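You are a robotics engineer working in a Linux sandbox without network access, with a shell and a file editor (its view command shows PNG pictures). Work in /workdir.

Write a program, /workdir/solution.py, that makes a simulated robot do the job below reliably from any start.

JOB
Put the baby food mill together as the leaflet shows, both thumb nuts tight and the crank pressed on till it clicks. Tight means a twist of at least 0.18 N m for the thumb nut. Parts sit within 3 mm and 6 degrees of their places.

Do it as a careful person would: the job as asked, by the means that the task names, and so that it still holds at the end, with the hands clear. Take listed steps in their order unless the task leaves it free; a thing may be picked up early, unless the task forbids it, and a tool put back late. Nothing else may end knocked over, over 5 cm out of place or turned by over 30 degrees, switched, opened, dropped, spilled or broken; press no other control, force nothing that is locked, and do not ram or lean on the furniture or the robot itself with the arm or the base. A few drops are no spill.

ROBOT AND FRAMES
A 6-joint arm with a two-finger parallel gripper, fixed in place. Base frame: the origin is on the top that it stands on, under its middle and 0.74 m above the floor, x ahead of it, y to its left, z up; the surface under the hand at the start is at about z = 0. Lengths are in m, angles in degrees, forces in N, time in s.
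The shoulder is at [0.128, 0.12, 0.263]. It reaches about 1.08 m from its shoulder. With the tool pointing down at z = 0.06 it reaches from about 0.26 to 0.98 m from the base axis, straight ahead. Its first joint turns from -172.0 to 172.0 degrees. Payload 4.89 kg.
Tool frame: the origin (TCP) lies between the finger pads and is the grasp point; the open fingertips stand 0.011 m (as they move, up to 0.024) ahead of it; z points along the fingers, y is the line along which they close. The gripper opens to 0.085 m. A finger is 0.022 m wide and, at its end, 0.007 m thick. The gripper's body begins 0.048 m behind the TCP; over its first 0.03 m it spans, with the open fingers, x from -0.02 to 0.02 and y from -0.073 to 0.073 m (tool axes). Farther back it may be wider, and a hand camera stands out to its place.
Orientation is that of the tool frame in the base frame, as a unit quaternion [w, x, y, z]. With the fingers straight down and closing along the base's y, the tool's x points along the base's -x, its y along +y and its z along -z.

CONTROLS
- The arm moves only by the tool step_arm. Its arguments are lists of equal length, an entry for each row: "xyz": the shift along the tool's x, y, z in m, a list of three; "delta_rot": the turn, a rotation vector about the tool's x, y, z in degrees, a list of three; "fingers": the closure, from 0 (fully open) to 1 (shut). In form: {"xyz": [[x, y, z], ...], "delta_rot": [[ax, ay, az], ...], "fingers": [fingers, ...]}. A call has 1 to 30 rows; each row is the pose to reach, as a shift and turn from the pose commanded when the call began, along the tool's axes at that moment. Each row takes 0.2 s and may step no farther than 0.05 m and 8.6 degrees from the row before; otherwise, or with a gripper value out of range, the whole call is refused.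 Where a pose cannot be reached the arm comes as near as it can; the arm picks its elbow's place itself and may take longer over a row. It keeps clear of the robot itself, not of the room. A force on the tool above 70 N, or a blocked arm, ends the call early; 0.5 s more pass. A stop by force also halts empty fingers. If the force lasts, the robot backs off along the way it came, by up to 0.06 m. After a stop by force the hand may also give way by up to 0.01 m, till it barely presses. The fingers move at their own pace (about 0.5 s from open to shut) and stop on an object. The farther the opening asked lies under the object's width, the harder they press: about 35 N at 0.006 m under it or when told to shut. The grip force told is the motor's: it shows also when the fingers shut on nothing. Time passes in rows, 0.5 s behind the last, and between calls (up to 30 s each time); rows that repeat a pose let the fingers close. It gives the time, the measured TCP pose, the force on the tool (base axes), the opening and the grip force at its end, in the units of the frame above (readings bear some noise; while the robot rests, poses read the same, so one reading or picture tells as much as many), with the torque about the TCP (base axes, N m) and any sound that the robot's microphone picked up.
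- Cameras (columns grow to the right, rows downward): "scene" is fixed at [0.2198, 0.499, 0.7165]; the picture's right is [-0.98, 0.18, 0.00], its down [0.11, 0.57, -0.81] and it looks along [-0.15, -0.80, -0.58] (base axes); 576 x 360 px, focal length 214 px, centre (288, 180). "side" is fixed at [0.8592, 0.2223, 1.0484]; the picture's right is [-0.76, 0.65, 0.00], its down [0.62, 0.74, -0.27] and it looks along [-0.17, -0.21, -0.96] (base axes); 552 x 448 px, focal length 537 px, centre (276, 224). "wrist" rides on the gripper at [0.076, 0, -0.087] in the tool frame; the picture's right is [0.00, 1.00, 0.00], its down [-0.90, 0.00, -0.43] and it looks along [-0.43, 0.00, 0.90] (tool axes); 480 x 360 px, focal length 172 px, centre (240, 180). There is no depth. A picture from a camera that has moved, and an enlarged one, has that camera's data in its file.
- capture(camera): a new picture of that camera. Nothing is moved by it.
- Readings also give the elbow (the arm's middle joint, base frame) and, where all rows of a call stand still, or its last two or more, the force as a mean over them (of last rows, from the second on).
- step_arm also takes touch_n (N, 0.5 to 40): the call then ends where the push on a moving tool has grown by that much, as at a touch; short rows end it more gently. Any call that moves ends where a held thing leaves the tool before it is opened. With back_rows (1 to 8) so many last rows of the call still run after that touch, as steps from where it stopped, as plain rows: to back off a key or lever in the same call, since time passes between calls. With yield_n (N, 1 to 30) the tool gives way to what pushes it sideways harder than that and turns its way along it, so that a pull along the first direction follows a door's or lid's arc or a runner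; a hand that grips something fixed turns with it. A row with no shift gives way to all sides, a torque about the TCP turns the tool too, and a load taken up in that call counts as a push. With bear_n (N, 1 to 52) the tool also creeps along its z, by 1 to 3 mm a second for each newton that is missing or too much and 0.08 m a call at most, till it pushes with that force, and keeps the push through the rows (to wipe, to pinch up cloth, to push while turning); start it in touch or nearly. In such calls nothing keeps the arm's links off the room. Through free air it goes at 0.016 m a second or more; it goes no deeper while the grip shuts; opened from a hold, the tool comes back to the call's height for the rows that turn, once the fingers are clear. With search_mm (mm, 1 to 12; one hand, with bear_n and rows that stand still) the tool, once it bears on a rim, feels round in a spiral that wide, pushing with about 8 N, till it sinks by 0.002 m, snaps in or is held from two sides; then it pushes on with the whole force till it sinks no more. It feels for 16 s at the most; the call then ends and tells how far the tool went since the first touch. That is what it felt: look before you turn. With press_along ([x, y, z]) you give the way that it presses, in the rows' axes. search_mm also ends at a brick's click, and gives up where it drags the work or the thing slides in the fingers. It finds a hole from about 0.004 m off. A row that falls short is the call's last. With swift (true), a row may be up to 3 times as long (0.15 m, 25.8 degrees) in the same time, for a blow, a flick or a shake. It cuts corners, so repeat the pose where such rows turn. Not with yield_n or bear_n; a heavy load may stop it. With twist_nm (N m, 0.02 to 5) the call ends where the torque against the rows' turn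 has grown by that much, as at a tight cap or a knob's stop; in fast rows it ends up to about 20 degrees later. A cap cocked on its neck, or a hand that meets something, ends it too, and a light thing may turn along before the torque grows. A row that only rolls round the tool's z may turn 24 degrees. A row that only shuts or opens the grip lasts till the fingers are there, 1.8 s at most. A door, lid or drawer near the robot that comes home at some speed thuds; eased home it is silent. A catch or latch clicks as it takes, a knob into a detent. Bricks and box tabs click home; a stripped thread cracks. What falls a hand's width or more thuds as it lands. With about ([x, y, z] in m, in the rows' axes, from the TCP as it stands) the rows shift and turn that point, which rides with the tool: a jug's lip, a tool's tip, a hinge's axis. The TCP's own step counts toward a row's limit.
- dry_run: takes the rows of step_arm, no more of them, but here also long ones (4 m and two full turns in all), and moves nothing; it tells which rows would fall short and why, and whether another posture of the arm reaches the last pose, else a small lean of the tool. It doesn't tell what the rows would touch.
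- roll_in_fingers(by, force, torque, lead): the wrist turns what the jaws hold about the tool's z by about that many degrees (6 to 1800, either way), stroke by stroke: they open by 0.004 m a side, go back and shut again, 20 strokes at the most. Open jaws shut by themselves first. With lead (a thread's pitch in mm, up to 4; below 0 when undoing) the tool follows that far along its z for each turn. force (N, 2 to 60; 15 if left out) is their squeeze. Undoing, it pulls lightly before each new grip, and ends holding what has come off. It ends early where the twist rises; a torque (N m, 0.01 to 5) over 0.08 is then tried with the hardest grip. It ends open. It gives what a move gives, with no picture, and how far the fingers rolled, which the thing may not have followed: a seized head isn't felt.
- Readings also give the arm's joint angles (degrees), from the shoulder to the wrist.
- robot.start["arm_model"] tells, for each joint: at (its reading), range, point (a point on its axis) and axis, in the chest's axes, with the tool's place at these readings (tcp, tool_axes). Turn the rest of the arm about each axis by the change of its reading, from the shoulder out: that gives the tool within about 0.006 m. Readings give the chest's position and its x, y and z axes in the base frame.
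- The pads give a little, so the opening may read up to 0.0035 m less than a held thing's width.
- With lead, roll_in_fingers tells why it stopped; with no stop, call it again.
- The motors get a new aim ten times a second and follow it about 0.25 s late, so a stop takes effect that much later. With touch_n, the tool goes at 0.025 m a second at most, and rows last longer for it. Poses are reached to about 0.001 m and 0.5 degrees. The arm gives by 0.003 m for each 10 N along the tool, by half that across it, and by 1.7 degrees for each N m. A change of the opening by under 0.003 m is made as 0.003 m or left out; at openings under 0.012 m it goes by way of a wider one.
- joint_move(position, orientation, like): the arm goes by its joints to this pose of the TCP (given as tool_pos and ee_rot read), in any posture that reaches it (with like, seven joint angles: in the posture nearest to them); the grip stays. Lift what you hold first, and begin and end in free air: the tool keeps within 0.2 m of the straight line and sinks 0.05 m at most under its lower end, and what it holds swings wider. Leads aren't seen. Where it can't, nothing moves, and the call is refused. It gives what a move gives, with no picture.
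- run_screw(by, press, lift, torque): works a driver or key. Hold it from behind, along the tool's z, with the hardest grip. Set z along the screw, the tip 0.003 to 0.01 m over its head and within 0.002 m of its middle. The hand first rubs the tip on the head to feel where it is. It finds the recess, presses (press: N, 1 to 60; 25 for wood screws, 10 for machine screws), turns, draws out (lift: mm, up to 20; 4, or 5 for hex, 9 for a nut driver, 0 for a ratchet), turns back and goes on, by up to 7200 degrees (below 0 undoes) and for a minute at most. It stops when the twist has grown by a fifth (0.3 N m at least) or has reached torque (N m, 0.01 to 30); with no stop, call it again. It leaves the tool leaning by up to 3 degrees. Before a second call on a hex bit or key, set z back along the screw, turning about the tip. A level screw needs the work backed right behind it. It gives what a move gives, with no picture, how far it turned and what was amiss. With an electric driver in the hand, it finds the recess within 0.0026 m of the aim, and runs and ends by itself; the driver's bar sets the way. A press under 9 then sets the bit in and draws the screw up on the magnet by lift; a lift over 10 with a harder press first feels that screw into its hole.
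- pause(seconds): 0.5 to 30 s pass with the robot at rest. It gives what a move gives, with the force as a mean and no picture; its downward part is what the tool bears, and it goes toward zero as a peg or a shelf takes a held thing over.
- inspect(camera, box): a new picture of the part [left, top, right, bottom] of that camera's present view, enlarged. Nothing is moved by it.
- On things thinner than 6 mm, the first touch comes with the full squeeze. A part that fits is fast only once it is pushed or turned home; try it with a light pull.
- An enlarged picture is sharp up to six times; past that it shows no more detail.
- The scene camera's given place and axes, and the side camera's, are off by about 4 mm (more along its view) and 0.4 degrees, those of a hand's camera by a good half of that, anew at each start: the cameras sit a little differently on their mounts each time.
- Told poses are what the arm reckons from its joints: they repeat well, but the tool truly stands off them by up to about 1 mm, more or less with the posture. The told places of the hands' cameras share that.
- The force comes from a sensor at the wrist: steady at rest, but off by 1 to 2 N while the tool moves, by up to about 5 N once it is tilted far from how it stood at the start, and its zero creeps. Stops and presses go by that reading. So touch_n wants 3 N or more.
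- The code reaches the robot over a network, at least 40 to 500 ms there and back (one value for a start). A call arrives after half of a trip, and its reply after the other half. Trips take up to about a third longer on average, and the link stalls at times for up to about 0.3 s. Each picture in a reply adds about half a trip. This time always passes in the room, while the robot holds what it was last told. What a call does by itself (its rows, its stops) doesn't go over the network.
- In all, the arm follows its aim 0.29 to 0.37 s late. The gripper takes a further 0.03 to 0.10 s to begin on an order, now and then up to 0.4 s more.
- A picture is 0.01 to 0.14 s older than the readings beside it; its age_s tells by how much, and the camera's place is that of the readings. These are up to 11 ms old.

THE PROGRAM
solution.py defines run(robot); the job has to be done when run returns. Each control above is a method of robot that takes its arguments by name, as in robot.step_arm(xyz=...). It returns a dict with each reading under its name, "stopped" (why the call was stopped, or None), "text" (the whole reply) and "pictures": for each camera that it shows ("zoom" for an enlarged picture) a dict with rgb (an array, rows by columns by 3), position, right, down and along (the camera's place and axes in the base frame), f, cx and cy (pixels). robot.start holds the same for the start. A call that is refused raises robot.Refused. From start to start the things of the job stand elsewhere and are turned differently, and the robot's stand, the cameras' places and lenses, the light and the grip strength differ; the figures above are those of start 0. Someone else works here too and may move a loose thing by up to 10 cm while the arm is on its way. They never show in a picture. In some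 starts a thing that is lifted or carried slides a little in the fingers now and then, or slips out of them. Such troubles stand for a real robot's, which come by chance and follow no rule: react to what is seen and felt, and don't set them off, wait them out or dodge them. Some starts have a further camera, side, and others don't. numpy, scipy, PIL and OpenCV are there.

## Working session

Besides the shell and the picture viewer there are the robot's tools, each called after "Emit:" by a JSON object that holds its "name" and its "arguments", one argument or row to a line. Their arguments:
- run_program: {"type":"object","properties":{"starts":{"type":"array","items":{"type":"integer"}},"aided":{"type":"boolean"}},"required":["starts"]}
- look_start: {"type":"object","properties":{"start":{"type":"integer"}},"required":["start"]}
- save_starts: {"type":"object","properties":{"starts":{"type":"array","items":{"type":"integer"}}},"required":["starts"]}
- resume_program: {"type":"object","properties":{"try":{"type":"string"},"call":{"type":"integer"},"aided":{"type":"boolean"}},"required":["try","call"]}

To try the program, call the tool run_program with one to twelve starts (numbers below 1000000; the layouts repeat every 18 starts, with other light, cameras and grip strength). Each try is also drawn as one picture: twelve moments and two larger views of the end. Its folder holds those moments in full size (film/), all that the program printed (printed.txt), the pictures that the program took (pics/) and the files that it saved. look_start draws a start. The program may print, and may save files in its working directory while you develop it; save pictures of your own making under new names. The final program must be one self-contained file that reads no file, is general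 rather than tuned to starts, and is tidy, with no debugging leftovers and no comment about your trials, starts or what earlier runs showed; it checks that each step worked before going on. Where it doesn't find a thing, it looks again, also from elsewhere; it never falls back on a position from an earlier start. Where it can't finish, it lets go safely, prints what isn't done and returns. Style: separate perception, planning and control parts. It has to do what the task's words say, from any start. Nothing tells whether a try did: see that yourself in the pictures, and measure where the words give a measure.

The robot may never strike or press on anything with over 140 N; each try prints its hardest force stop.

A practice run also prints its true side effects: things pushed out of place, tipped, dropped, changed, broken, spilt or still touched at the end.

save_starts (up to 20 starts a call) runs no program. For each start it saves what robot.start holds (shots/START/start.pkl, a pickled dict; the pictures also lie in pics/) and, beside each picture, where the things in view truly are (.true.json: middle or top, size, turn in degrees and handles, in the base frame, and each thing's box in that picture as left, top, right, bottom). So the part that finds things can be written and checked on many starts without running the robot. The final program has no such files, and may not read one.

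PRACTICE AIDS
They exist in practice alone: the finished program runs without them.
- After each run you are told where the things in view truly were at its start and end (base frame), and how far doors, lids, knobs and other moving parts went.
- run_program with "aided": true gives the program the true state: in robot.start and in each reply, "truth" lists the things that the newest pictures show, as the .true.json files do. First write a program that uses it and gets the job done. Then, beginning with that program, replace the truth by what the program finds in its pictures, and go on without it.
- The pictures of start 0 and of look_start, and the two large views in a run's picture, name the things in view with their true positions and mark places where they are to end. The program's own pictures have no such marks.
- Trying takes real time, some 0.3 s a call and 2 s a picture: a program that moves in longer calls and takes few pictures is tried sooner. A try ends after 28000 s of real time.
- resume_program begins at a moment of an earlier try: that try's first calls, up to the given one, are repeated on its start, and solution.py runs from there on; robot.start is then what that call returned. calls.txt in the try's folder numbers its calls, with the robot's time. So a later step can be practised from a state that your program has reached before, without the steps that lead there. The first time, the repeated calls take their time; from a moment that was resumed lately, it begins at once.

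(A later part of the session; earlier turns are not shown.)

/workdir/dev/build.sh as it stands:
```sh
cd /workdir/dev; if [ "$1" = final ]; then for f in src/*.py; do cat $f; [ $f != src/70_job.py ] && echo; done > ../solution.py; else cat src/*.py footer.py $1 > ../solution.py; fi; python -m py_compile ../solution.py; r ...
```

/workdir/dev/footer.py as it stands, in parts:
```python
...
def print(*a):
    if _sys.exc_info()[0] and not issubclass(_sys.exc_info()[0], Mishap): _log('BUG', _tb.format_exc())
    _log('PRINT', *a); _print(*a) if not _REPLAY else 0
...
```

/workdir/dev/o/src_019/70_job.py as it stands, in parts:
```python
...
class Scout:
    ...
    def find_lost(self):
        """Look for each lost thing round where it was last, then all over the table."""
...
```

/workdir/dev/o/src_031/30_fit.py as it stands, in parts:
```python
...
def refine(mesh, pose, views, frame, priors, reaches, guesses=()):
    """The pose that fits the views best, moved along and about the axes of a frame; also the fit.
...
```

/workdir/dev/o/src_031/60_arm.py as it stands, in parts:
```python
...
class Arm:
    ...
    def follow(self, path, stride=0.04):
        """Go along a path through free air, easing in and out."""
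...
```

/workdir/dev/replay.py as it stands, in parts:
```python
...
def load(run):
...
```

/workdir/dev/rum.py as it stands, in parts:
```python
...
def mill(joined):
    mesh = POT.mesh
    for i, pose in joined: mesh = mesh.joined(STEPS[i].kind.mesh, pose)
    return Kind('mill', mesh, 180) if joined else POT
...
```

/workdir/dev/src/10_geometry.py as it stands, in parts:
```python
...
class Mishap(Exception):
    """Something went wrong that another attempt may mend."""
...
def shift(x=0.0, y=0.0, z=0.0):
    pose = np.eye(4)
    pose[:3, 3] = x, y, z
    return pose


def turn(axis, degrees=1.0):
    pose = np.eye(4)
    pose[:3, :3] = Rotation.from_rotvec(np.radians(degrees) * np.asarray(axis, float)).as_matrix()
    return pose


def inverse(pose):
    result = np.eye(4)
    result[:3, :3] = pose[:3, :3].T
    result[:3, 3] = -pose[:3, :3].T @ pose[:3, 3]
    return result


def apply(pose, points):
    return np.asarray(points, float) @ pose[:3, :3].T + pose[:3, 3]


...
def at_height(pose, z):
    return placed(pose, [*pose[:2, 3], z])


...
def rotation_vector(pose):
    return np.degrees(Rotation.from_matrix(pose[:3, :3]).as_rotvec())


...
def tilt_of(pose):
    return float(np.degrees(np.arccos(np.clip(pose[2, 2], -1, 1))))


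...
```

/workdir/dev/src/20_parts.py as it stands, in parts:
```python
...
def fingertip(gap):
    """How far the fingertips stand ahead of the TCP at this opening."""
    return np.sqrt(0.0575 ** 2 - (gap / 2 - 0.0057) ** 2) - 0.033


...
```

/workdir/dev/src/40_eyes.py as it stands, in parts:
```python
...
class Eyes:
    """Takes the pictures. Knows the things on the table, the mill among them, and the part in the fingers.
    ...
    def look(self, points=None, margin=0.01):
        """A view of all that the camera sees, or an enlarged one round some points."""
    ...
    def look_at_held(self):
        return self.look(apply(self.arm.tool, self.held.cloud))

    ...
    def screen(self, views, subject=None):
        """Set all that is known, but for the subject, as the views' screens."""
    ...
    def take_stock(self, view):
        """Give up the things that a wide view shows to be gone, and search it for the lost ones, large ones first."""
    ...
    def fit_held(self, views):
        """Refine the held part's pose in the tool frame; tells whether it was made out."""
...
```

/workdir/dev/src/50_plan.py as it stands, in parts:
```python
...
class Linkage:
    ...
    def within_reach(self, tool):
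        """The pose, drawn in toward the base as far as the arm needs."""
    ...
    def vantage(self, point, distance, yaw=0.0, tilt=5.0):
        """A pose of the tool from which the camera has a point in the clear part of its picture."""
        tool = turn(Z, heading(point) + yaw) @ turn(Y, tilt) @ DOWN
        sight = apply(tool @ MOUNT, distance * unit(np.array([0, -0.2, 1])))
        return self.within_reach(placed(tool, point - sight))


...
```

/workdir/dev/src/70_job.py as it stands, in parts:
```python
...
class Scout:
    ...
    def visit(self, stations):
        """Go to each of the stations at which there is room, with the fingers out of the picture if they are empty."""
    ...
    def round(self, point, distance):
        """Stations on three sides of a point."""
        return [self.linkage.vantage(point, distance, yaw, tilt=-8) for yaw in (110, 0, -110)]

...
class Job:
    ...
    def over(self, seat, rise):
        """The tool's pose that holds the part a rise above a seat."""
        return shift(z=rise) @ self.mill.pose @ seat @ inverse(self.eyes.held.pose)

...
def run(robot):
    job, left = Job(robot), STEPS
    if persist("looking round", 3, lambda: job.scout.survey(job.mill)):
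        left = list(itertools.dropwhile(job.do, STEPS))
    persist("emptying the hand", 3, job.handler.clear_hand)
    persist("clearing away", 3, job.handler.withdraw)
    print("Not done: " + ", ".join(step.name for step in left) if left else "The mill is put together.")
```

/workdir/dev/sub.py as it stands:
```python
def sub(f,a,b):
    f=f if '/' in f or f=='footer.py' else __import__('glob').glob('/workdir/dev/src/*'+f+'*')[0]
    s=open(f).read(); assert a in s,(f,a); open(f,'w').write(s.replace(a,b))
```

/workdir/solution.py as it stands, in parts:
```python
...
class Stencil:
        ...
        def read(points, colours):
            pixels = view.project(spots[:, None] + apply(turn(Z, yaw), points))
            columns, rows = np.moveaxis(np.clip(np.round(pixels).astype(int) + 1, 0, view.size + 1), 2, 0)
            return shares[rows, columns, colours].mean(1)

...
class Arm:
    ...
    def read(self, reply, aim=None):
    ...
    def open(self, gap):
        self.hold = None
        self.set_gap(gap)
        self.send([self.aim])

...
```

View /workdir/dev/a.png

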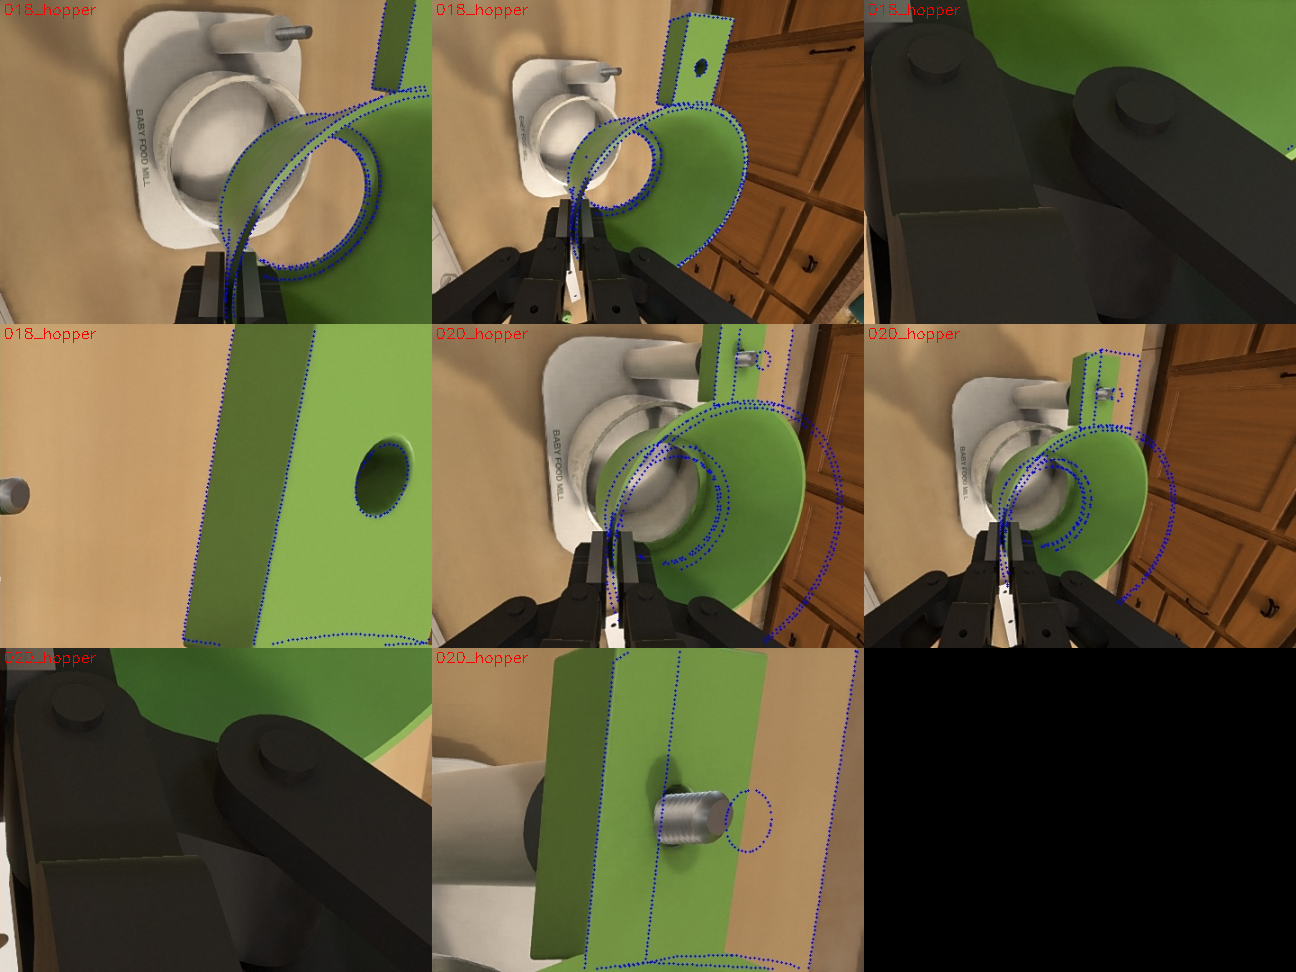

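```bash
cd /workdir/dev && grep -c "can't be made out in the fingers" /workdir/runs/0{27,29,30,31,37}*/log.txt | grep -v ":0"; echo; grep -h "sits awry" /workdir/runs/0{27,29,30,31,37}*/log.txt | head; echo; awk -F'[][ ]' '$2>=158 && $2<=228' /workdir/runs/037_start405/log.txt | cut -c1-200 | grep -v "path top" | head -70; sed -n '/^class Step/,$p' src/20_parts.py
```

```text
/workdir/runs/031_start301/log.txt:1
/workdir/runs/037_start406/log.txt:1


[163 246s]   fit#62 bar (597.9 51.1 171.2 | yaw 23.8 tilt 0.1) d [0.42 -0.14 2.85 0.11 0.06 0.03] sup 0.90 n 663
[163 246s] fit_held True (0.5 0.1 29.2 | yaw 180.0 tilt 179.8) (0.7s cpu)
[163 246s]   fit#63 mill (596.7 51.7 -0.4 | yaw 23.7 tilt 0.3) d [-0.28 -0.37 0.02 0.16 0.30 -0.05] sup 0.85 n 431
[173 257s]   fit#64 bar (597.8 51.4 158.6 | yaw 23.7 tilt 0.2) d [0.01 -0.01 0.07 -0.12 -0.04 0.01] sup 0.90 n 620
[173 257s] fit_held True (0.5 0.1 29.3 | yaw 180.0 tilt 179.7) (0.7s cpu)
[173 257s]   fit#65 mill (596.9 52.0 -0.3 | yaw 23.7 tilt 0.3) d [0.85 -0.25 0.10 0.19 0.25 0.04] sup 0.90 n 431
[179 267s] settle err [ 0.3  -0.19  0.13  0.2 ] (0.0s cpu)
[180 271s] feel left 0.2 F [ 0.   0.3 -1. ]  (0.0s cpu)
[181 271s]   fit#66 bar (598.1 52.3 144.2 | yaw 23.4 tilt 0.2) d [-0.25 0.09 0.03 0.00 -0.10 0.03] sup 0.97 n 209
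[181 271s] fit_held True (0.2 0.2 29.3 | yaw -180.0 tilt 179.7) (0.2s cpu)
[182 274s] feel left 6.4 F [-0.3  0.8 -1.2] stopped in row 9: the force on the tool changed by as much a (0.0s cpu)
[183 274s]   fit#67 bar (597.6 52.2 141.2 | yaw 23.5 tilt 0.3) d [-0.12 0.00 -0.27 -0.00 0.00 -0.01] sup 0.95 n 210
[183 274s] fit_held True (0.1 0.2 29.0 | yaw -180.0 tilt 179.7) (0.2s cpu)
[183 274s] lower bridge bar False (-0.0 0.6 140.7 | yaw -0.0 tilt 0.2) (0.6s cpu)
[183 274s] PRINT the bridge bar caught on its way down
[193 284s]   fit#68 bar (597.5 52.6 161.4 | yaw 23.4 tilt 0.1) d [0.37 -0.07 0.27 0.11 -0.04 -0.01] sup 0.91 n 609
[193 284s] fit_held True (0.4 0.1 29.3 | yaw 180.0 tilt 179.8) (0.6s cpu)
[193 284s]   fit#69 mill (596.8 52.1 -0.1 | yaw 23.7 tilt 0.3) d [0.46 -0.29 0.14 0.20 0.24 -0.00] sup 0.88 n 423
[199 294s] settle err [ 0.03  0.35  0.27 -0.19] (0.0s cpu)
[200 297s] feel left -0.1 F [-0.4  0.2 -1.1]  (0.0s cpu)
[201 297s]   fit#70 bar (598.2 52.9 144.3 | yaw 23.8 tilt 0.7) d [-0.19 0.07 -0.12 -0.03 -0.14 0.02] sup 0.95 n 209
[201 297s] fit_held True (0.2 0.2 29.2 | yaw -180.0 tilt 179.7) (0.2s cpu)
[202 300s] feel left 7.9 F [-0.7  0.4  0.5] stopped in row 9: the force on the tool changed by as much a (0.0s cpu)
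[203 300s]   fit#71 bar (598.6 53.0 142.2 | yaw 23.8 tilt 0.7) d [-0.07 -0.01 -0.11 0.00 -0.06 -0.01] sup 0.95 n 209
[203 300s] fit_held True (0.1 0.2 29.0 | yaw -180.0 tilt 179.6) (0.2s cpu)
[203 300s] lower bridge bar False (1.2 0.6 142.1 | yaw 0.2 tilt 0.5) (0.5s cpu)
[203 300s] PRINT the bridge bar caught on its way down
[213 309s]   fit#72 bar (598.5 52.9 160.8 | yaw 23.7 tilt 0.5) d [0.25 -0.04 0.21 0.16 0.07 0.02] sup 0.90 n 611
[213 309s] fit_held True (0.4 0.1 29.3 | yaw -180.0 tilt 179.7) (0.7s cpu)
[213 309s]   fit#73 mill (596.8 52.1 -0.1 | yaw 23.7 tilt 0.3) d [0.58 -0.40 0.06 0.19 0.27 -0.02] sup 0.87 n 442
[215 314s] settle err [-0.04 -0.31 -0.1  -0.17] (0.0s cpu)
[216 318s] feel left 0.5 F [ 0.1  0.1 -1.1]  (0.0s cpu)
[217 318s]   fit#74 bar (597.1 51.9 144.8 | yaw 23.6 tilt 0.4) d [-0.29 0.07 -0.12 0.01 -0.08 -0.00] sup 0.96 n 210
[217 318s] fit_held True (0.1 0.2 29.1 | yaw -180.0 tilt 179.7) (0.2s cpu)
[218 321s] feel left -0.1 F [ 0.1  0.3 -1.1]  (0.0s cpu)
[219 321s]   fit#75 bar (597.2 52.2 134.3 | yaw 23.6 tilt 0.5) d [0.04 -0.00 -0.14 -0.05 -0.03 -0.00] sup 0.96 n 206
[219 321s] fit_held True (0.1 0.2 29.0 | yaw -180.0 tilt 179.6) (0.2s cpu)
[220 324s] MISHAP in feel the part slipped out of the fingers
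[220 324s] MISHAP in lower the part slipped out of the fingers
[220 324s] PRINT bridge bar on the studs: the part slipped out of the fingers
[220 324s] lose bridge bar (0.0s cpu)
[227 340s] guesses bridge bar rum_227.pkl [597.  54. 129.] t4 0.92 [593.  53. 131.] t20 0.90 [596.  53. 131.] t25 0.87 (6.0s cpu)
[227 340s]   fit#76 bar (596.3 52.8 123.6 | yaw 23.8 tilt 1.0) d [-1.28 0.95 -0.32 -0.89 -0.81 0.09] sup 0.89 n 694
[227 340s]   fit#77 bar (596.2 53.0 123.6 | yaw 23.8 tilt 0.3) d [-0.36 -0.69 -1.14 -3.66 -1.23 -0.50] sup 0.88 n 692
[227 340s]   fit#78 bar (596.6 51.5 127.8 | yaw -156.2 tilt 20.3) d [2.78 0.06 0.67 -0.10 0.48 1.30] sup 0.77 n 649
[227 340s]   fit#79 bar (595.5 54.0 126.4 | yaw 23.9 tilt 23.8) d [0.14 -0.51 -0.57 0.11 -2.77 0.79] sup 0.68 n 642
[227 340s]   fit#80 bar (576.8 44.6 123.8 | yaw 23.8 tilt 2.1) d [-0.54 -0.44 -1.67 -5.35 -4.65 0.37] sup 0.68 n 714
[227 340s]   fit#81 bar (572.2 42.0 123.8 | yaw 23.8 tilt 3.1) d [2.69 -0.55 0.17 2.19 2.11 1.26] sup 0.69 n 722
[227 340s]   fit#82 bar (620.3 63.8 123.9 | yaw 23.8 tilt 3.0) d [-1.28 -1.94 -1.89 -6.32 -3.44 -0.21] sup 0.61 n 742
[227 340s]   fit#83 bar (608.3 60.3 134.7 | yaw -156.2 tilt 154.3) d [4.06 -1.15 1.11 7.53 4.46 1.31] sup 0.59 n 745
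[227 340s]   fit#84 bar (622.8 66.2 126.8 | yaw 23.8 tilt 25.6) d [-1.92 -1.18 -1.76 -1.94 -3.18 0.90] sup 0.52 n 741
[227 340s]   fit#85 bar (584.4 45.6 133.6 | yaw -156.2 tilt 154.9) d [-0.57 0.91 2.61 -3.20 3.33 -0.58] sup 0.59 n 732
[227 340s]   fit#86 bar (554.8 33.3 127.3 | yaw -156.3 tilt 20.5) d [2.87 0.37 0.65 1.50 1.62 1.19] sup 0.55 n 710
[227 340s]   fit#87 bar (618.2 64.1 135.3 | yaw -156.3 tilt 159.4) d [-2.15 -3.09 3.80 0.79 -0.89 0.13] sup 0.55 n 674
[227 340s]   fit#88 bar (559.2 36.7 131.8 | yaw 23.8 tilt 177.5) d [0.49 0.18 -2.38 1.28 -0.11 -1.20] sup 0.66 n 711
[227 340s]   fit#89 bar (610.4 56.8 133.9 | yaw 23.8 tilt 152.4) d [-1.89 -1.13 2.65 -5.35 -6.02 1.27] sup 0.57 n 737
[227 340s]   fit#90 bar (619.4 67.1 141.1 | yaw 23.7 tilt 135.3) d [-0.77 -3.01 0.66 4.90 2.09 0.45] sup 0.40 n 751
[227 340s]   fit#91 bar (561.8 33.4 140.4 | yaw -156.4 tilt 132.0) d [3.14 1.94 5.43 -0.03 -3.19 -0.71] sup 0.34 n 715
[227 340s]   fit#92 bar (528.5 24.0 132.5 | yaw -156.6 tilt 168.2) d [-1.67 -6.43 -1.08 1.16 2.53 3.94] sup 0.54 n 659
[227 340s]   fit#93 bar (514.0 15.7 125.2 | yaw 23.4 tilt 13.9) d [-0.91 2.64 -3.29 5.10 -3.04 -4.33] sup 0.53 n 622
[227 340s]   fit#94 bar (500.4 13.4 139.8 | yaw 22.2 tilt 14.8) d [1.70 1.26 0.41 -2.06 -4.92 0.68] sup 0.40 n 621
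[227 340s]   fit#95 bar (621.8 54.4 69.7 | yaw 33.3 tilt 43.0) d [1.05 0.75 -3.66 0.34 1.67 -1.71] sup 0.33 n 263
[227 340s]   fit#96 bar (504.1 3.0 145.3 | yaw 33.8 tilt 25.0) d [0.81 1.31 -0.93 0.29 -0.52 -3.26] sup 0.27 n 594
[227 340s]   fit#97 bar (627.6 52.4 64.6 | yaw 33.5 tilt 49.1) d [3.25 -0.69 -6.71 -0.03 3.14 0.41] sup 0.47 n 208
[227 340s]   fit#98 bar (616.5 74.9 66.0 | yaw 13.7 tilt 44.0) d [0.41 0.66 -5.28 -1.39 2.11 1.54] sup 0.30 n 240
[227 340s]   fit#99 bar (502.1 8.9 128.8 | yaw -155.7 tilt 25.1) d [0.51 -0.75 -0.09 2.94 1.92 0.38] sup 0.46 n 599
[227 340s]   fit#100 bar (612.6 79.1 71.1 | yaw 7.6 tilt 42.2) d [-0.66 2.72 -0.73 -0.71 2.24 0.33] sup 0.26 n 318
[227 340s]   fit#101 bar (560.3 62.9 71.1 | yaw -129.3 tilt 45.0) d [-4.12 3.85 -1.47 3.42 1.00 2.31] sup 0.34 n 278
[227 340s]   fit#102 bar (569.6 22.5 76.9 | yaw -178.7 tilt 46.2) d [-2.25 -2.55 0.77 1.50 -0.45 1.31] sup 0.26 n 289
[227 340s]   fit#103 bar (574.1 43.6 70.1 | yaw -155.4 tilt 43.9) d [0.19 -4.72 -3.15 -1.18 -3.33 -3.14] sup 0.33 n 264
class Step:
    """Where a part comes to rest in the pot's frame (mm), and how it gets there.

    It is centred on its guide. Rises count from the seat: at the edges its holes meet their pins, and at the clear
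    rise it is above the whole mill. Fastening it takes it down by the travel. Its play is the share of an offset,
    as seen, that it may truly have. A blind step's part hides its pins from the camera.
    """

    name: str
    kind: Kind
    seat: tuple
    edges: tuple
    clear: float
    guide: Kind = POT
    holes: tuple = ((0, 0, 0),)
    travel: float = 0.0
    play: float = 0.25
    blind: bool = False

    @property
    def yaws(self):
        return (0, 180) if self.kind.period else ANY_YAW

    def misfit(self, seat, pose, lag=0.0):
        """How far a pose is from a seat, or from the way on that fastening takes it; 1 is as much as may pass."""
        off = inverse(seat) @ pose
        rise = max(off[2, 3] - lag, -self.travel - off[2, 3])
        yaw = wrap(heading(off[:3, 0])) if self.kind.period else 0
        return max(norm(off[:2, 3]) / 0.0022, rise / 0.0022, tilt_of(off) / 3.5, abs(yaw) / 4.5)


STEPS = (
    Step("hopper on the studs", HOPPER, (0, 0, 59), (0.030,), 0.097, holes=((STUD_X, 0, 53), (-STUD_X, 0, 53))),
    Step("sieve disc in the hopper", DISC, (0, 0, 62), (0.011,), 0.094, HOPPER, play=0.5),
    Step("paddle on the disc's peg", PADDLE, (0, 0, 64), (0.016,), 0.092, DISC),
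    Step("sleeve on the shaft", SLEEVE, (0, 0, 94.5), (0.0575,), 0.080, PADDLE),
    Step("bridge bar on the studs", BAR, (0, 0, 124), (0.028, 0.018), 0.050, holes=((STUD_X, 0, 0), (-STUD_X, 0, 0)),
         blind=True),
    Step("first thumb nut tight", NUT, (STUD_X, 0, 137.5), (0.0045,), 0.032, travel=0.0055),
    Step("second thumb nut tight", NUT, (-STUD_X, 0, 137.5), (0.0045,), 0.032, travel=0.0055),
    Step("crank pressed on", CRANK, (0, 0, 139.5), (0.0125,), 0.038, BAR, travel=0.0015),
)
```

```bash
cd /workdir/dev && cat replay.py; cat t32.py | head -40; sed -n '/^def refine/,/^def /p' src/30_fit.py; sed -n '/^def align/,/^def /p' src/30_fit.py
```

```text
# offline replay of a recorded run through its own solution.py (without footer)
import glob,pickle,sys,time,numpy as np
def load(run):
    d=glob.glob('/workdir/runs/%s*'%run)[-1]
    src=open(d+'/solution.py').read().split('# ---------------- development aids')[0]
    import types; m=types.ModuleType('sol'); sys.modules['sol']=m; exec(compile(src,'sol','exec'),m.__dict__)
    f=open(d+'/calls.pkl','rb')
    class R:
        start=pickle.load(f); n=0
        class Refused(Exception): pass
        def __getattr__(s,name):
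            def call(**k):
                try: n,kk,r=pickle.load(f)
                except EOFError: raise SystemExit
                R.n+=1
                if n!=name: print('DIFFERS at',R.n,n,name); raise SystemExit
                return r
            return call
    return m,R()
from replay import *
m,R=load(sys.argv[1]); last=int(sys.argv[2]); m.print=lambda *a:None
old=m.Eyes.fit_held
def fh(self,views):
    if R.n>last: raise SystemExit
    keep=self.held.pose; rf=m.refine; out=[]
    def spy(mesh,pose,vs,*a,**k):
        if mode: self.screen(vs,self.held)
        p,f=rf(mesh,pose,vs,*a,**k); out.append((p,f)); return p,f
    m.refine=spy
    mode=1; old(self,views); self.held.pose=keep
    mode=0; r=old(self,views); m.refine=rf
    (a,fa),(b,fb)=out
    if abs(fa.points-fb.points)>8: print(sys.argv[1],R.n,self.held.kind.name,'z %.0f'%(b[2,3]*1e3),'old sup %.2f n%d t%.1f | new sup %.2f n%d t%.1f | d'%(fb.support,fb.points,m.tilt_of(b),fa.support,fa.points,m.tilt_of(a)),np.round((a-b)[:3,3]*1e3,1),flush=True)
    return r
m.Eyes.fit_held=fh
m.run(R)
def refine(mesh, pose, views, frame, priors, reaches, guesses=()):
    """The pose that fits the views best, moved along and about the axes of a frame; also the fit.

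    The search begins at the pose itself and at each of the other guesses.
    """
    def moved(values):
        return frame @ nudge(values) @ inverse(frame) @ pose

    tracks = [(mesh, view, lambda values, eye=inverse(view.pose): eye @ moved(values)) for view in views]
    best = align(tracks, priors, reaches)
    for guess in guesses:
        change = inverse(frame) @ guess @ inverse(pose) @ frame
        fit = align(tracks, priors, reaches, np.r_[change[:3, 3], rotation_vector(change)])
        if fit.support > best.support + 0.015:
            best = fit
    return moved(best.values), best
def align(tracks, priors, reaches, start=0.0):
    """Find the values that lay meshes' edges on the steps in their pictures.

    A track is (mesh, view, function from the values to the mesh's pose in the camera's frame). The values may
    stray from zero by about their priors. Each round looks across the edges as far as one of the reaches (m).
    """
    priors = np.maximum(priors, 1e-9)
    state, support, count = start / priors, 0.0, 0
    for reach in reaches:
        rows, places, strengths, widths = [], [], [], []
        for mesh, view, to_camera in tracks:
            pose = to_camera(state * priors)
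            outline = Outline(mesh, pose, view)
            if len(outline.points) < 4:
                continue
            width = float(np.clip(reach * view.f / np.median(apply(pose, outline.points)[:, 2]), 3, 60))
            moved = [view.pixels(apply(to_camera((state + 1e-3 * way) * priors), outline.points))
                     for way in np.eye(len(priors))]
            rows.append(((np.array(moved) - outline.pixels) * outline.across).sum(2).T / 1e-3)
            place, strength = outline.steps(view, width)
            places.append(place)
            strengths.append(strength)
            widths.append(np.full(len(place), width))
        if not rows:
            return Fit(state * priors, 0.0, 0)
        rows, places, strengths, widths = map(np.concatenate, (rows, places, strengths, widths))
        change = np.zeros(len(priors))
        for share in np.geomspace(0.6, 0.12, 14):
            blur = np.maximum(share * widths, 0.7)[:, None]
            pull = strengths * np.exp(-0.5 * ((places - (rows @ change)[:, None]) / blur) ** 2)
            total = pull.sum(1) + 1e-9
            weight = total / (total + 0.15) / (2 + blur[:, 0]) ** 2
            normal = rows.T @ (rows * weight[:, None]) + np.eye(len(priors))
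            change = np.linalg.solve(normal, rows.T @ (weight * (pull * places).sum(1) / total) - state)
        state += change
        close = np.abs(places - (rows @ change)[:, None]) < 1.5
        support, count = float(((strengths * close).max(1) > 0.15).mean()), len(rows)
    return Fit(state * priors, support, count)


def refine(mesh, pose, views, frame, priors, reaches, guesses=()):
```

```bash
cd /workdir/dev && cp -r src o/src_037 && cat > t40.py <<'E'
from replay import *
import itertools
m,R=load(sys.argv[1]); m.print=lambda *a:None
old=m.Eyes.fit_held
def fh(self,views):
    r=old(self,views)
    if not r:
        tool,mesh=views[0].tool,self.held.kind.mesh
        pads=tool@m.shift(z=m.fingertip(self.arm.gap)-0.008); pose=tool@self.held.pose
        print('fail at',R.n,self.held.kind.name,'gap',self.arm.gap)
        res=[]
        for z,a,b in itertools.product((0,.006,.012),(-30,-20,-10,0,10,20,30),(-8,0,8)):
            g=pads@m.shift(z=z)@m.turn(m.Y,a)@m.turn(m.X,b)@m.inverse(pads)@pose
            p,f=m.refine(mesh,g,self.screen(views,self.held),pads,[0.003,0.0008,0.003,4,5,4],[0.006,0.004,0.002,0.001,0.0007])
            c=m.inverse(pads)@p@m.inverse(pose)@pads
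            res.append((f.support,z,a,b,np.round(c[:3,3]*1e3,1),np.round(m.rotation_vector(c),1),np.round(p[:3,3]*1e3),round(m.tilt_of(p),1)))
        for x in sorted(res,key=lambda x:-x[0])[:10]: print(*x)
        raise SystemExit
    return r
m.Eyes.fit_held=fh
m.run(R)
E
python t40.py 037_start406; python t40.py 031_start301; grep -B3 -A12 "can't be made out in the fingers" /workdir/runs/031_start301/log.txt | grep -v "fit#" | cut -c1-180
```

```text
fail at 48 hopper gap 0.0055
0.7634803921568627 0.006 -10 8 [ 0.3 -1.  14.9] [ 4.4 -6.4 -0.7] [692.  14.  76.] 7.9
0.75 0.012 0 8 [ 0.2 -1.  14.9] [ 4.4 -6.4 -0.7] [692.  14.  76.] 7.9
0.7466340269277846 0 -10 8 [ 0.7 -0.9 13.3] [ 5.3 -6.7 -0.5] [691.  13.  77.] 8.6
0.7324290998766955 0.012 -10 0 [ 0.3 -1.  15.2] [ 4.3 -6.5 -0.7] [692.  14.  76.] 7.8
0.7289603960396039 0.012 -10 8 [ 0.5 -0.9 14.1] [ 4.9 -6.6 -0.6] [691.  14.  76.] 8.3
0.5587144622991347 0.012 -20 -8 [-0.7 -1.9 13.8] [ 3.5 -8.7  0.2] [694.  10.  78.] 9.0
0.5526960784313726 0.006 -20 0 [-0.6 -1.9 13.1] [ 3.6 -9.   0.2] [694.  10.  79.] 9.4
0.5506172839506173 0.012 -20 0 [-1.  -1.7 14. ] [ 3.5 -8.5  0.1] [694.  10.  78.] 8.9
0.5263819095477387 0.006 -20 8 [-3.4 -2.3 11.3] [  3.5 -10.1   0.5] [696.   6.  81.] 10.1
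0.5221799746514575 0 -20 0 [ 0.1 -1.9 11. ] [  3.9 -10.4   0.3] [694.   8.  81.] 10.6
fail at 98 sieve disc gap 0.012
0.7777777777777778 0.006 0 0 [0.3 0.2 0.2] [-0.  -0.3 -0.5] [635. -28.  61.] 0.4
0.7747747747747747 0.006 -10 -8 [ 0.4 -0.1  0.2] [-0.9 -0.4 -2.8] [635. -28.  61.] 0.4
0.7706422018348624 0.006 -10 0 [0.4 0.2 0.2] [-0.  -0.4 -0.5] [635. -28.  61.] 0.4
0.7685185185185185 0 0 0 [0.5 0.2 0. ] [ 0.  -0.3 -0.3] [635. -27.  61.] 0.3
0.7614678899082569 0 -10 0 [0.5 0.2 0.1] [ 0.  -0.3 -0.3] [635. -27.  61.] 0.4
0.7614678899082569 0 0 -8 [0.5 0.1 0.1] [-0.6 -0.3 -2.4] [635. -28.  61.] 0.3
0.7545454545454545 0 -10 -8 [0.5 0.  0.1] [-0.7 -0.4 -2.7] [635. -28.  61.] 0.4
0.75 0 10 0 [ 0.5  0.2 -0. ] [ 0.  -0.2 -0.3] [635. -27.  61.] 0.3
0.7383177570093458 0 -10 8 [0.5 0.3 0.1] [ 0.5 -0.3  1.6] [635. -27.  61.] 0.4
0.7037037037037037 0.006 -10 8 [0.4 0.4 0.2] [ 0.8 -0.4  2.4] [635. -27.  61.] 0.5
[98 136s] PRINT the sieve disc caught on its way down
[101 138s] fit_held False (1.4 -0.0 29.7 | yaw 60.5 tilt 167.3) (0.3s cpu)
[101 138s] PRINT sieve disc in the hopper: the sieve disc can't be made out in the fingers
[101 138s] path top 0.49 n 28 slack 0.001 (0.1s cpu)
[103 143s] path top 0.49 n 29 slack 0.035 (0.1s cpu)
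[105 148s] fit_held True (1.5 -0.0 30.2 | yaw 60.9 tilt 167.5) (0.2s cpu)
[107 153s] feel left 2.2 F [ 1.  -0.1 -0.6] stopped in row 13: the force on the tool changed by as much  (0.0s cpu)
[110 156s] identify sieve disc like 0.99 shown 0.99 ok (0.1s cpu)
[111 159s] path top 0.48 n 25 slack 0.040 (0.0s cpu)
[114 162s] identify thumb nut like 0.94 shown 1.00 ok (0.1s cpu)
[114 162s] transfer sieve disc t0>t0 pick (950.2 -181.6 29.3 | yaw 157.6 tilt 170.0) roll 3 str 0.928 -> (630.9 -27.0 91.4 | yaw 166.9 tilt 170.0) roll -3 final True (0.6s cpu)
[114 162s] path top 0.48 n 28 slack 0.040 (0.0s cpu)
```

```bash
cd /workdir/dev && cat sub.py && python - <<'E'
from sub import sub
sub('eyes','''        pose = tool @ self.held.pose
        slides = [shift(z=0.004), shift(z=0.009), shift(x=0.004), shift(x=-0.004)]
        slides += [turn(axis, angle) for axis in (Y, Z) for angle in (-10, -4, 4, 10)]
        guesses = [pads @ slide @ inverse(pads) @ pose for slide in slides]
        pose, fit = refine(mesh, pose, self.screen(views, self.held), pads, [0.0015, 0.0008, 0.0015, 1.5, 4, 4],
                           [0.004, 0.002, 0.001, 0.0007], guesses)
        if fit.support > 0.5:
''','''        before = tool @ self.held.pose
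        for slides in (SHORT_SLIDES, SHORT_SLIDES + LONG_SLIDES):
            guesses = [pads @ slide @ inverse(pads) @ before for slide in slides]
            pose, fit = refine(mesh, before, self.screen(views, self.held), pads, [0.0015, 0.0008, 0.0015, 1.5, 4, 4],
                               [0.004, 0.002, 0.001, 0.0007], guesses)
            if fit.support > 0.65:
                break
        if fit.support > 0.5:
''')
sub('eyes','''# =====================================================================================


class Eyes:''','''# =====================================================================================

SHORT_SLIDES = ([shift(z=0.004), shift(z=0.009), shift(x=0.004), shift(x=-0.004)]
                + [turn(axis, angle) for axis in (Y, Z) for angle in (-10, -4, 4, 10)])
LONG_SLIDES = [shift(z=depth) @ turn(Y, swing) @ turn(X, droop)
               for depth in (0.007, 0.014) for swing in (-18, -8, 0, 8, 18) for droop in (-6, 0, 6)]


class Eyes:''')
sub('job','''    def check_table(self):
        """Look over the whole table for things that have moved, and find those that are lost, large ones first."""
        if not self.eyes.lost:
            middle = np.mean([thing.middle for thing in self.eyes.things], axis=0)
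            for _ in self.visit([self.linkage.vantage(middle, 0.55, tilt=12)]):
                self.eyes.take_stock(self.eyes.look())
        sought = set()
''','''    def find_lost(self):
        """Look for each lost thing, large ones first, unless that has been done in vain too often."""
        sought = set()
''')
sub('job','''                    self.searches[thing] += thing in self.eyes.lost

''','''                    self.searches[thing] += thing in self.eyes.lost

    def check_table(self):
        """Find the lost things; then look over the whole table for any that have moved, and find those too."""
        self.find_lost()
        middle = np.mean([thing.middle for thing in self.eyes.things], axis=0)
        for _ in self.visit([self.linkage.vantage(middle, 0.55, tilt=12)]):
            self.eyes.take_stock(self.eyes.look())
        self.find_lost()

''')
sub('job','''        """Leave the hand empty and in free air; a part that it still holds is set down on the table."""
        if self.eyes.held and self.arm.hold is not None:
            self.failures[self.grasp] += 1
''','''        """Leave the hand empty and in free air; a part that it still holds is lifted clear, then set down."""
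        if self.eyes.held and self.arm.hold is not None:
            self.failures[self.grasp] += 1
            above = at_height(self.arm.aim, max(self.arm.aim[2, 3], ABOVE_MILL))
            self.arm.follow([self.scout.linkage.within_reach(above)], 0.01)
            self.eyes.fit_held([self.eyes.look_at_held()])
''')
sub('job','''SEARCHES = 2
''','''SEARCHES = 2
ABOVE_MILL = 0.29
''')
sub('job','''    def sight(self, step, seat):
        """Make out the held part and the mill in the same pictures."""
        peeks''','''    def keep_up(self, step, seat, rise):
        """Lift the held part straight up while any of it is short of a rise, so that it can't hook on the mill."""
        for _ in range(4):
            self.eyes.fit_held([self.eyes.look_at_held()])
            cloud = self.eyes.held.cloud
            short = (apply(self.over(seat, rise), cloud) - apply(self.arm.tool, cloud))[:, 2].max()
            if short < 0.0035:
                return
            self.arm.follow([shift(z=short + 0.002) @ self.arm.aim], 0.008)
        raise Mishap(f"the {step.kind.name} won't come clear of the mill")

    def sight(self, step, seat, rise):
        """Make out the held part, a rise above its seat, and the mill in the same pictures."""
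        self.keep_up(step, seat, rise)
        peeks''')
sub('job','''        self.sight(step, seat)
        self.arm.follow([self.over''','''        self.sight(step, seat, step.clear)
        self.arm.follow([self.over''')
sub('job','''            self.sight(step, seat)
            holes''','''            self.sight(step, seat, hover)
            holes''')
sub('job','''            self.arm.follow([at_height(self.arm.aim, self.over(seat, hover + 0.002)[2, 3])], 0.008)
''','')
E
diff -r o/src_037 src; awk 'length>120' src/*.py; sed -n '/^class Thing/,/^def /p' src/20_parts.py; cat footer.py | head -130
```

```text
def sub(f,a,b):
    f=f if '/' in f or f=='footer.py' else __import__('glob').glob('/workdir/dev/src/*'+f+'*')[0]
    s=open(f).read(); assert a in s,(f,a); open(f,'w').write(s.replace(a,b))
diff -r o/src_037/40_eyes.py src/40_eyes.py
5a6,10
> SHORT_SLIDES = ([shift(z=0.004), shift(z=0.009), shift(x=0.004), shift(x=-0.004)]
>                 + [turn(axis, angle) for axis in (Y, Z) for angle in (-10, -4, 4, 10)])
> LONG_SLIDES = [shift(z=depth) @ turn(Y, swing) @ turn(X, droop)
>                for depth in (0.007, 0.014) for swing in (-18, -8, 0, 8, 18) for droop in (-6, 0, 6)]
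> 
173,178c178,184
<         pose = tool @ self.held.pose
<         slides = [shift(z=0.004), shift(z=0.009), shift(x=0.004), shift(x=-0.004)]
<         slides += [turn(axis, angle) for axis in (Y, Z) for angle in (-10, -4, 4, 10)]
<         guesses = [pads @ slide @ inverse(pads) @ pose for slide in slides]
<         pose, fit = refine(mesh, pose, self.screen(views, self.held), pads, [0.0015, 0.0008, 0.0015, 1.5, 4, 4],
<                            [0.004, 0.002, 0.001, 0.0007], guesses)
---
>         before = tool @ self.held.pose
>         for slides in (SHORT_SLIDES, SHORT_SLIDES + LONG_SLIDES):
>             guesses = [pads @ slide @ inverse(pads) @ before for slide in slides]
>             pose, fit = refine(mesh, before, self.screen(views, self.held), pads, [0.0015, 0.0008, 0.0015, 1.5, 4, 4],
>                                [0.004, 0.002, 0.001, 0.0007], guesses)
>             if fit.support > 0.65:
>                 break
diff -r o/src_037/70_job.py src/70_job.py
8a9
> ABOVE_MILL = 0.29
111,116c112,113
<     def check_table(self):
<         """Look over the whole table for things that have moved, and find those that are lost, large ones first."""
<         if not self.eyes.lost:
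<             middle = np.mean([thing.middle for thing in self.eyes.things], axis=0)
<             for _ in self.visit([self.linkage.vantage(middle, 0.55, tilt=12)]):
<                 self.eyes.take_stock(self.eyes.look())
---
>     def find_lost(self):
>         """Look for each lost thing, large ones first, unless that has been done in vain too often."""
125a123,130
>     def check_table(self):
>         """Find the lost things; then look over the whole table for any that have moved, and find those too."""
>         self.find_lost()
>         middle = np.mean([thing.middle for thing in self.eyes.things], axis=0)
>         for _ in self.visit([self.linkage.vantage(middle, 0.55, tilt=12)]):
>             self.eyes.take_stock(self.eyes.look())
>         self.find_lost()
> 
213c218
<         """Leave the hand empty and in free air; a part that it still holds is set down on the table."""
---
>         """Leave the hand empty and in free air; a part that it still holds is lifted clear, then set down."""
215a221,223
>             above = at_height(self.arm.aim, max(self.arm.aim[2, 3], ABOVE_MILL))
>             self.arm.follow([self.scout.linkage.within_reach(above)], 0.01)
>             self.eyes.fit_held([self.eyes.look_at_held()])
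262,263c270,283
<     def sight(self, step, seat):
<         """Make out the held part and the mill in the same pictures."""
---
>     def keep_up(self, step, seat, rise):
>         """Lift the held part straight up while any of it is short of a rise, so that it can't hook on the mill."""
>         for _ in range(4):
>             self.eyes.fit_held([self.eyes.look_at_held()])
>             cloud = self.eyes.held.cloud
>             short = (apply(self.over(seat, rise), cloud) - apply(self.arm.tool, cloud))[:, 2].max()
>             if short < 0.0035:
>                 return
>             self.arm.follow([shift(z=short + 0.002) @ self.arm.aim], 0.008)
>         raise Mishap(f"the {step.kind.name} won't come clear of the mill")
> 
>     def sight(self, step, seat, rise):
>         """Make out the held part, a rise above its seat, and the mill in the same pictures."""
>         self.keep_up(step, seat, rise)
293c313
<         self.sight(step, seat)
---
>         self.sight(step, seat, step.clear)
296c316
<             self.sight(step, seat)
---
>             self.sight(step, seat, hover)
303d322
<             self.arm.follow([at_height(self.arm.aim, self.over(seat, hover + 0.002)[2, 3])], 0.008)
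class Thing:
    kind: Kind
    pose: np.ndarray

    @property
    def middle(self):
        return apply(self.pose, self.kind.middle)

    @property
    def cloud(self):
        return apply(self.pose, self.kind.cloud)


def largest_first(things):


# ---------------- development aids (not part of the final program) ----------------
import pickle as _pk, time as _tm, traceback as _tb, os as _os
_REPLAY = []; _RESUME = None
_LOG = []; _N = [0]; _T = [0.0]; _CALLS = [0]
def _log(*a):
    with open('log.txt', 'a') as f: f.write('[%d %.0fs] ' % (_CALLS[0], _T[0]) + ' '.join(str(x) for x in a) + '\n')
def _p(T): return '(%.1f %.1f %.1f | yaw %.1f tilt %.1f)' % (*(T[:3, 3] * 1e3), heading(T[:3, 0]), tilt_of(T))
def _v(v): return '[' + ' '.join('%.2f' % x for x in np.array(v) * [1e3, 1e3, 1e3, 1, 1, 1]) + ']'
def _name(mesh):
    for k in (LEAFLET, POT, HOPPER, DISC, PADDLE, SLEEVE, BAR, NUT, CRANK):
        if k.mesh is mesh: return k.name.split()[-1]
    return 'mill'
_refine = refine
def refine(mesh, pose, views, *a, **k):
    new, fit = _refine(mesh, pose, views, *a, **k)
    _N[0] += 1
    _log('  fit#%d' % _N[0], _name(mesh), _p(new), 'd', _v(fit.values), 'sup %.2f n %d' % (fit.support, fit.points))
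    ims = []
    for v in views:
        im = v.bgr.copy()
        for q in Outline(mesh, inverse(v.pose) @ new, v, 700, 5).pixels: cv2.circle(im, tuple(np.round(q).astype(int)), 1, (255, 0, 0), -1)
        ims.append(im)
    _os.makedirs('fits', exist_ok=True); cv2.imwrite('fits/%03d_%s.jpg' % (_N[0], _name(mesh)), np.hstack(ims))
    return new, fit
_vinit = View.__init__
def _vi(self, picture, correction):
    _vinit(self, picture, correction); self.raw = (picture, correction); self.bgr = np.ascontiguousarray(np.asarray(picture['rgb'])[:, :, ::-1])
View.__init__ = _vi
def _wrap(cls, name, fmt):
    if not hasattr(cls, name): return
    old = getattr(cls, name)
    def new(self, *a, **k):
        t0 = _tm.process_time()
        try: r = old(self, *a, **k)
        except Mishap as e: _log('MISHAP in', name, e); raise
        try: msg = fmt(self, r, *a, **k)
        except Exception as e: msg = 'LOGFAIL %r' % e
        if msg: _log(name, msg, '(%.1fs cpu)' % (_tm.process_time() - t0))
        return r
    setattr(cls, name, new)
_like = likeness
_LAST = [None]
def likeness(view, kind, pose):
    _LAST[0] = _like(view, kind, pose); return _LAST[0]
_wrap(Eyes, 'identify', lambda s, r, kind, *a, **k: '%s like %.2f shown %.2f %s' % (kind.name, *_LAST[0], 'ok' if r[0] else 'REJECTED'))
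_wrap(Eyes, 'calibrate', lambda s, r, *a: '%s %s' % (r, _v([*s.correction[:3, 3], *rotation_vector(s.correction)])))
_wrap(Eyes, 'lose', lambda s, r, t: t.kind.name)
_wrap(Job, 'inspect', lambda s, r, step, part, seat: '%s %s misfit %.2f' % (step.kind.name, _p(inverse(s.mill.pose) @ part.pose), s.misfit(step, seat, part.pose)))
_wrap(Job, 'lower', lambda s, r, step, seat: '%s %s %s' % (step.kind.name, r, _p(inverse(s.mill.pose) @ s.arm.tool @ s.eyes.held.pose)))
_wrap(Arm, 'settle', lambda s, r, goal, pts: 'err %s' % np.round((apply(s.tool, pts) - apply(goal, pts))[:, :2].ravel() * 1e3, 2))
_wrap(Eyes, 'fit_held', lambda s, r, *a, **k: '%s %s' % (r, _p(s.held.pose)))
_wrap(Planner, 'transfer', lambda s, r, thing, *a: '%s NO WAY' % thing.kind.name if r is None else '%s t%.0f>t%.0f pick %s roll %.0f str %.3f -> %s roll %.0f final %s' % (thing.kind.name, tilt_of(r.start), tilt_of(r.goal), _p(r.start @ r.grasp.tool), s.linkage.posture(r.start @ r.grasp.tool).roll, s.linkage.posture(r.start @ r.grasp.tool).stretch, _p(r.goal @ r.grasp.tool), s.linkage.posture(r.goal @ r.grasp.tool).roll, r.final))
_wrap(Planner, 'path', lambda s, r, start, goal, gap, load=None, *a: 'top %.2f n %d slack %.3f' % (max(p[2, 3] for p in r), len(r), min(s.slack(p, gap, load) for p in r[::2])))
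_wrap(Arm, 'feel', lambda s, r, *a, **k: 'left %.1f F %s %s' % (r * 1e3, s.force, (s.stopped or '')[:60]))
_wrap(Arm, 'grip', lambda s, r, g: '%.1f -> %.1f F %s' % (g * 1e3, s.gap * 1e3, s.force))
_KINDS = (LEAFLET, POT, HOPPER, DISC, PADDLE, SLEEVE, BAR, NUT, CRANK)
_JOINED = []; _TRUTH = {}; _INJECT = [None]; _DROPS = {}; _STATE = None; _START = [None]; _JOB = [None]; _STEP = [0]
def _plain(things): return [(t.kind.name, t.pose) for t in things]
def _mill(joined):
    mesh = POT.mesh
    for i, pose in joined: mesh = mesh.joined(STEPS[i].kind.mesh, pose)
    return Kind('mill', mesh, 180) if joined else POT
def _things(plain, joined): return [Thing(_mill(joined) if n in ('mill', 'pot') else [k for k in _KINDS if k.name == n][0], p) for n, p in plain]
def _true(kind): return [(np.round(np.array(t['centre']) * 1e3), t.get('yaw'), t.get('tilt')) for t in _TRUTH.get(kind.name.split()[-1], [])]
_look = Eyes.look
def _lk(self, *a, **k):
    v = _look(self, *a, **k); v.raw += (self.wood, self.arm.gap); return v
Eyes.look = _lk
_rinit = Rummage.__init__
def _ri(self, kind, views, things, centre):
    _rinit(self, kind, views, things, centre); self.tag = 'rum_%d.pkl' % _CALLS[0]
    _pk.dump((kind.name, [v.raw for v in views], _plain(things), list(_JOINED), centre, _true(kind)), open(self.tag, 'wb'))
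Rummage.__init__ = _ri
_wrap(Rummage, 'guesses', lambda s, r, *a, **k: '%s %s ' % (s.kind.name, s.tag) + ' '.join('%s t%.0f %.2f' % (np.round(apply(p, s.kind.middle) * 1e3), tilt_of(p), s.score(p)) for p in r[:3]))
_wrap(Eyes, 'trace', lambda s, r, t, *a: '%s %s mid %s %s TRUE %s' % (t.kind.name, 'FOUND' if t in s.things else 'NOT FOUND', np.round(t.middle * 1e3), _p(t.pose), _true(t.kind)))
_join = Job.join
def _jn(self, step, part, seat): _join(self, step, part, seat); _JOINED.append((STEPS.index(step), self.seated[step.kind]))
Job.join = _jn
_do = Job.do
def _d(self, step):
    _STEP[0] = k = STEPS.index(step); e = self.eyes
    if _STATE and k < _STATE[1]: return True
    _pk.dump((_CALLS[0], _START[0], e.correction, e.wood, _plain(e.things), _plain(e.lost), list(_JOINED), e.places, self.arm.aim, self.arm.closure), open('state_%d.pkl' % k, 'wb'))
    _log('STEP', k, step.name)
    return _do(self, step)
Job.do = _d
_survey = Scout.survey
def _sv(self, mill):
    if not _STATE: return _survey(self, mill)
    e = self.eyes
    _CALLS[0], _, e.correction, e.wood, things, lost, joined, e.places, aim, self.arm.closure = _pk.load(open('/workdir/runs/%s/state_%d.pkl' % _STATE, 'rb'))
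    _JOINED[:] = joined; e.things, e.lost = _things(things, joined), _things(lost, joined)
    for i, t in enumerate(e.things):
        if t.kind.name in ('mill', 'pot'): mill.kind, mill.pose = t.kind, t.pose; e.things[i] = mill
    for i, pose in joined: _JOB[0].seated[STEPS[i].kind] = pose
    self.arm.read(self.arm.robot._r.start); self.arm.aim = aim
Scout.survey = _sv
_jinit = Job.__init__
def _ji(self, robot): _jinit(self, robot); _JOB[0] = self
Job.__init__ = _ji
_insert = Job.insert
def _ins(self, step, seat):
    if _DROPS.get(_STEP[0]):
        f = _DROPS[_STEP[0]].pop(0)
        if f <= 1: _INJECT[0] = f
        else: _LATER[0] = f - 1
    return _insert(self, step, seat)
Job.insert = _ins
_LATER = [None]; _sight = Job.sight; _G = np.random.default_rng(5)
def _si(self, *a):
    _sight(self, *a)
    if _LATER[0] is not None: _INJECT[0], _LATER[0] = _LATER[0], None
Job.sight = _si
class _Spy:
    def __init__(s, r): s._r = r
    def __getattr__(s, n):
        a = getattr(s._r, n)
        if n == 'start' and _REPLAY: return _REPLAY[0][2]
        if n == 'start' and _STATE: return _START[0]
        if n in ('start', 'Refused'): return a
        def call(**k):
            _CALLS[0] += 1
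            if _CALLS[0] < len(_REPLAY):
                assert _REPLAY[_CALLS[0]][0] == n, ('replay differs', _CALLS[0], n)
                r = _REPLAY[_CALLS[0]][2]
            elif n == 'step_arm' and _INJECT[0] is not None:
                m = max(1, int(_INJECT[0] * len(k['xyz']))); _INJECT[0] = None
                k = {q: (w + w[-1:] * 3)[:min(30, m + 3)] for q, w in k.items()}
```

```bash
cd /workdir/dev && sh build.sh && cat > t41.py <<'E'
from replay import *
import types
m,R=load(sys.argv[1]); m.print=lambda *a:None
src=open('/workdir/solution.py').read().split('# ---------------- development aids')[0]
n=types.ModuleType('new'); sys.modules['new']=n; exec(compile(src,'new','exec'),n.__dict__)
old=m.Eyes.fit_held
def fh(self,views):
    keep=self.held.pose
    r=old(self,views)
    if not r:
        for vs in (views,views[1:2]):
            self.held.pose=keep; t=time.process_time()
            r=n.Eyes.fit_held(self,vs); p=self.arm.tool@self.held.pose
            print(R.n,r,np.round(p[:3,3]*1e3,1),m.tilt_of(p),time.process_time()-t)
        raise SystemExit
    return r
m.Eyes.fit_held=fh
m.run(R)
E
python t41.py 037_start406; cat xd.py; grep -h "fit_held" -B1 /workdir/runs/037*/log.txt | grep -o "[a-z]* (.*sup [0-9.]*" | awk '{print $1, $NF}' | sort | awk '{n[$1]++; if($2<0.65) l[$1]++; if(!($1 in mn)||$2<mn[$1]) mn[$1]=$2} END{for(k in n) print k,n[k],l[k]+0,mn[k]}'
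```

```text
48 True [690.1  13.   77.4] 8.795145448789793 8.483705611999998
48 True [691.    8.9  88.5] 11.169987455810476 2.9292703789999983
_DROPS.update(random=(1.05,2.0),seed=0,steps=range(2,8)); ATTEMPTS=6
nut 70 0 0.70
hopper 48 1 0.36
crank 49 0 0.68
paddle 46 2 0.53
disc 33 0 0.82
sleeve 44 0 0.76
bar 65 0 0.86
```

```bash
cd /workdir/dev && python - <<'E'
from sub import sub
sub('eyes','''        before = tool @ self.held.pose
        for slides in (SHORT_SLIDES, SHORT_SLIDES + LONG_SLIDES):
            guesses = [pads @ slide @ inverse(pads) @ before for slide in slides]
            pose, fit = refine(mesh, before, self.screen(views, self.held), pads, [0.0015, 0.0008, 0.0015, 1.5, 4, 4],
                               [0.004, 0.002, 0.001, 0.0007], guesses)
            if fit.support > 0.65:
                break
''','''        pose = before = tool @ self.held.pose
        for slides, doubt in ((SHORT_SLIDES, 1), (LONG_SLIDES, 3)):
            guesses = [pads @ slide @ inverse(pads) @ before for slide in slides]
            priors = doubt * np.array([0.0015, 0.0008, 0.0015, 1.5, 4, 4])
            pose, fit = refine(mesh, pose, self.screen(views, self.held), pads, priors,
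                               [0.004, 0.002, 0.001, 0.0007], guesses)
            if fit.support > 0.65:
                break
''')
E
sh build.sh; python t41.py 037_start406; grep -h "fit_held" -B1 /workdir/runs/037*/log.txt | grep "paddle.*sup 0\.[56]" -A1 | cut -c1-170;  grep -l "paddle.*sup 0\.5" /workdir/runs/037*/log.txt
```

```text
48 True [691.8  14.1  76.3] 7.999326595206274 6.722336015
48 True [690.2  13.4  77.8] 8.228318064535882 2.2138595310000007
[117 190s]   fit#106 paddle (628.7 -29.6 150.3 | yaw 124.5 tilt 3.2) d [5.04 0.66 3.90 2.18 2.15 -2.71] sup 0.53 n 591
[117 190s] fit_held True (6.5 -1.8 84.6 | yaw 72.3 tilt 177.3) (0.5s cpu)
--
[120 194s]   fit#108 paddle (639.1 -24.6 87.0 | yaw 119.3 tilt 1.6) d [-0.11 -0.24 6.97 -0.85 -1.08 2.88] sup 0.59 n 536
[120 194s] fit_held True (5.2 -0.8 91.7 | yaw 75.2 tilt 178.6) (0.4s cpu)
/workdir/runs/037_start409/log.txt
```

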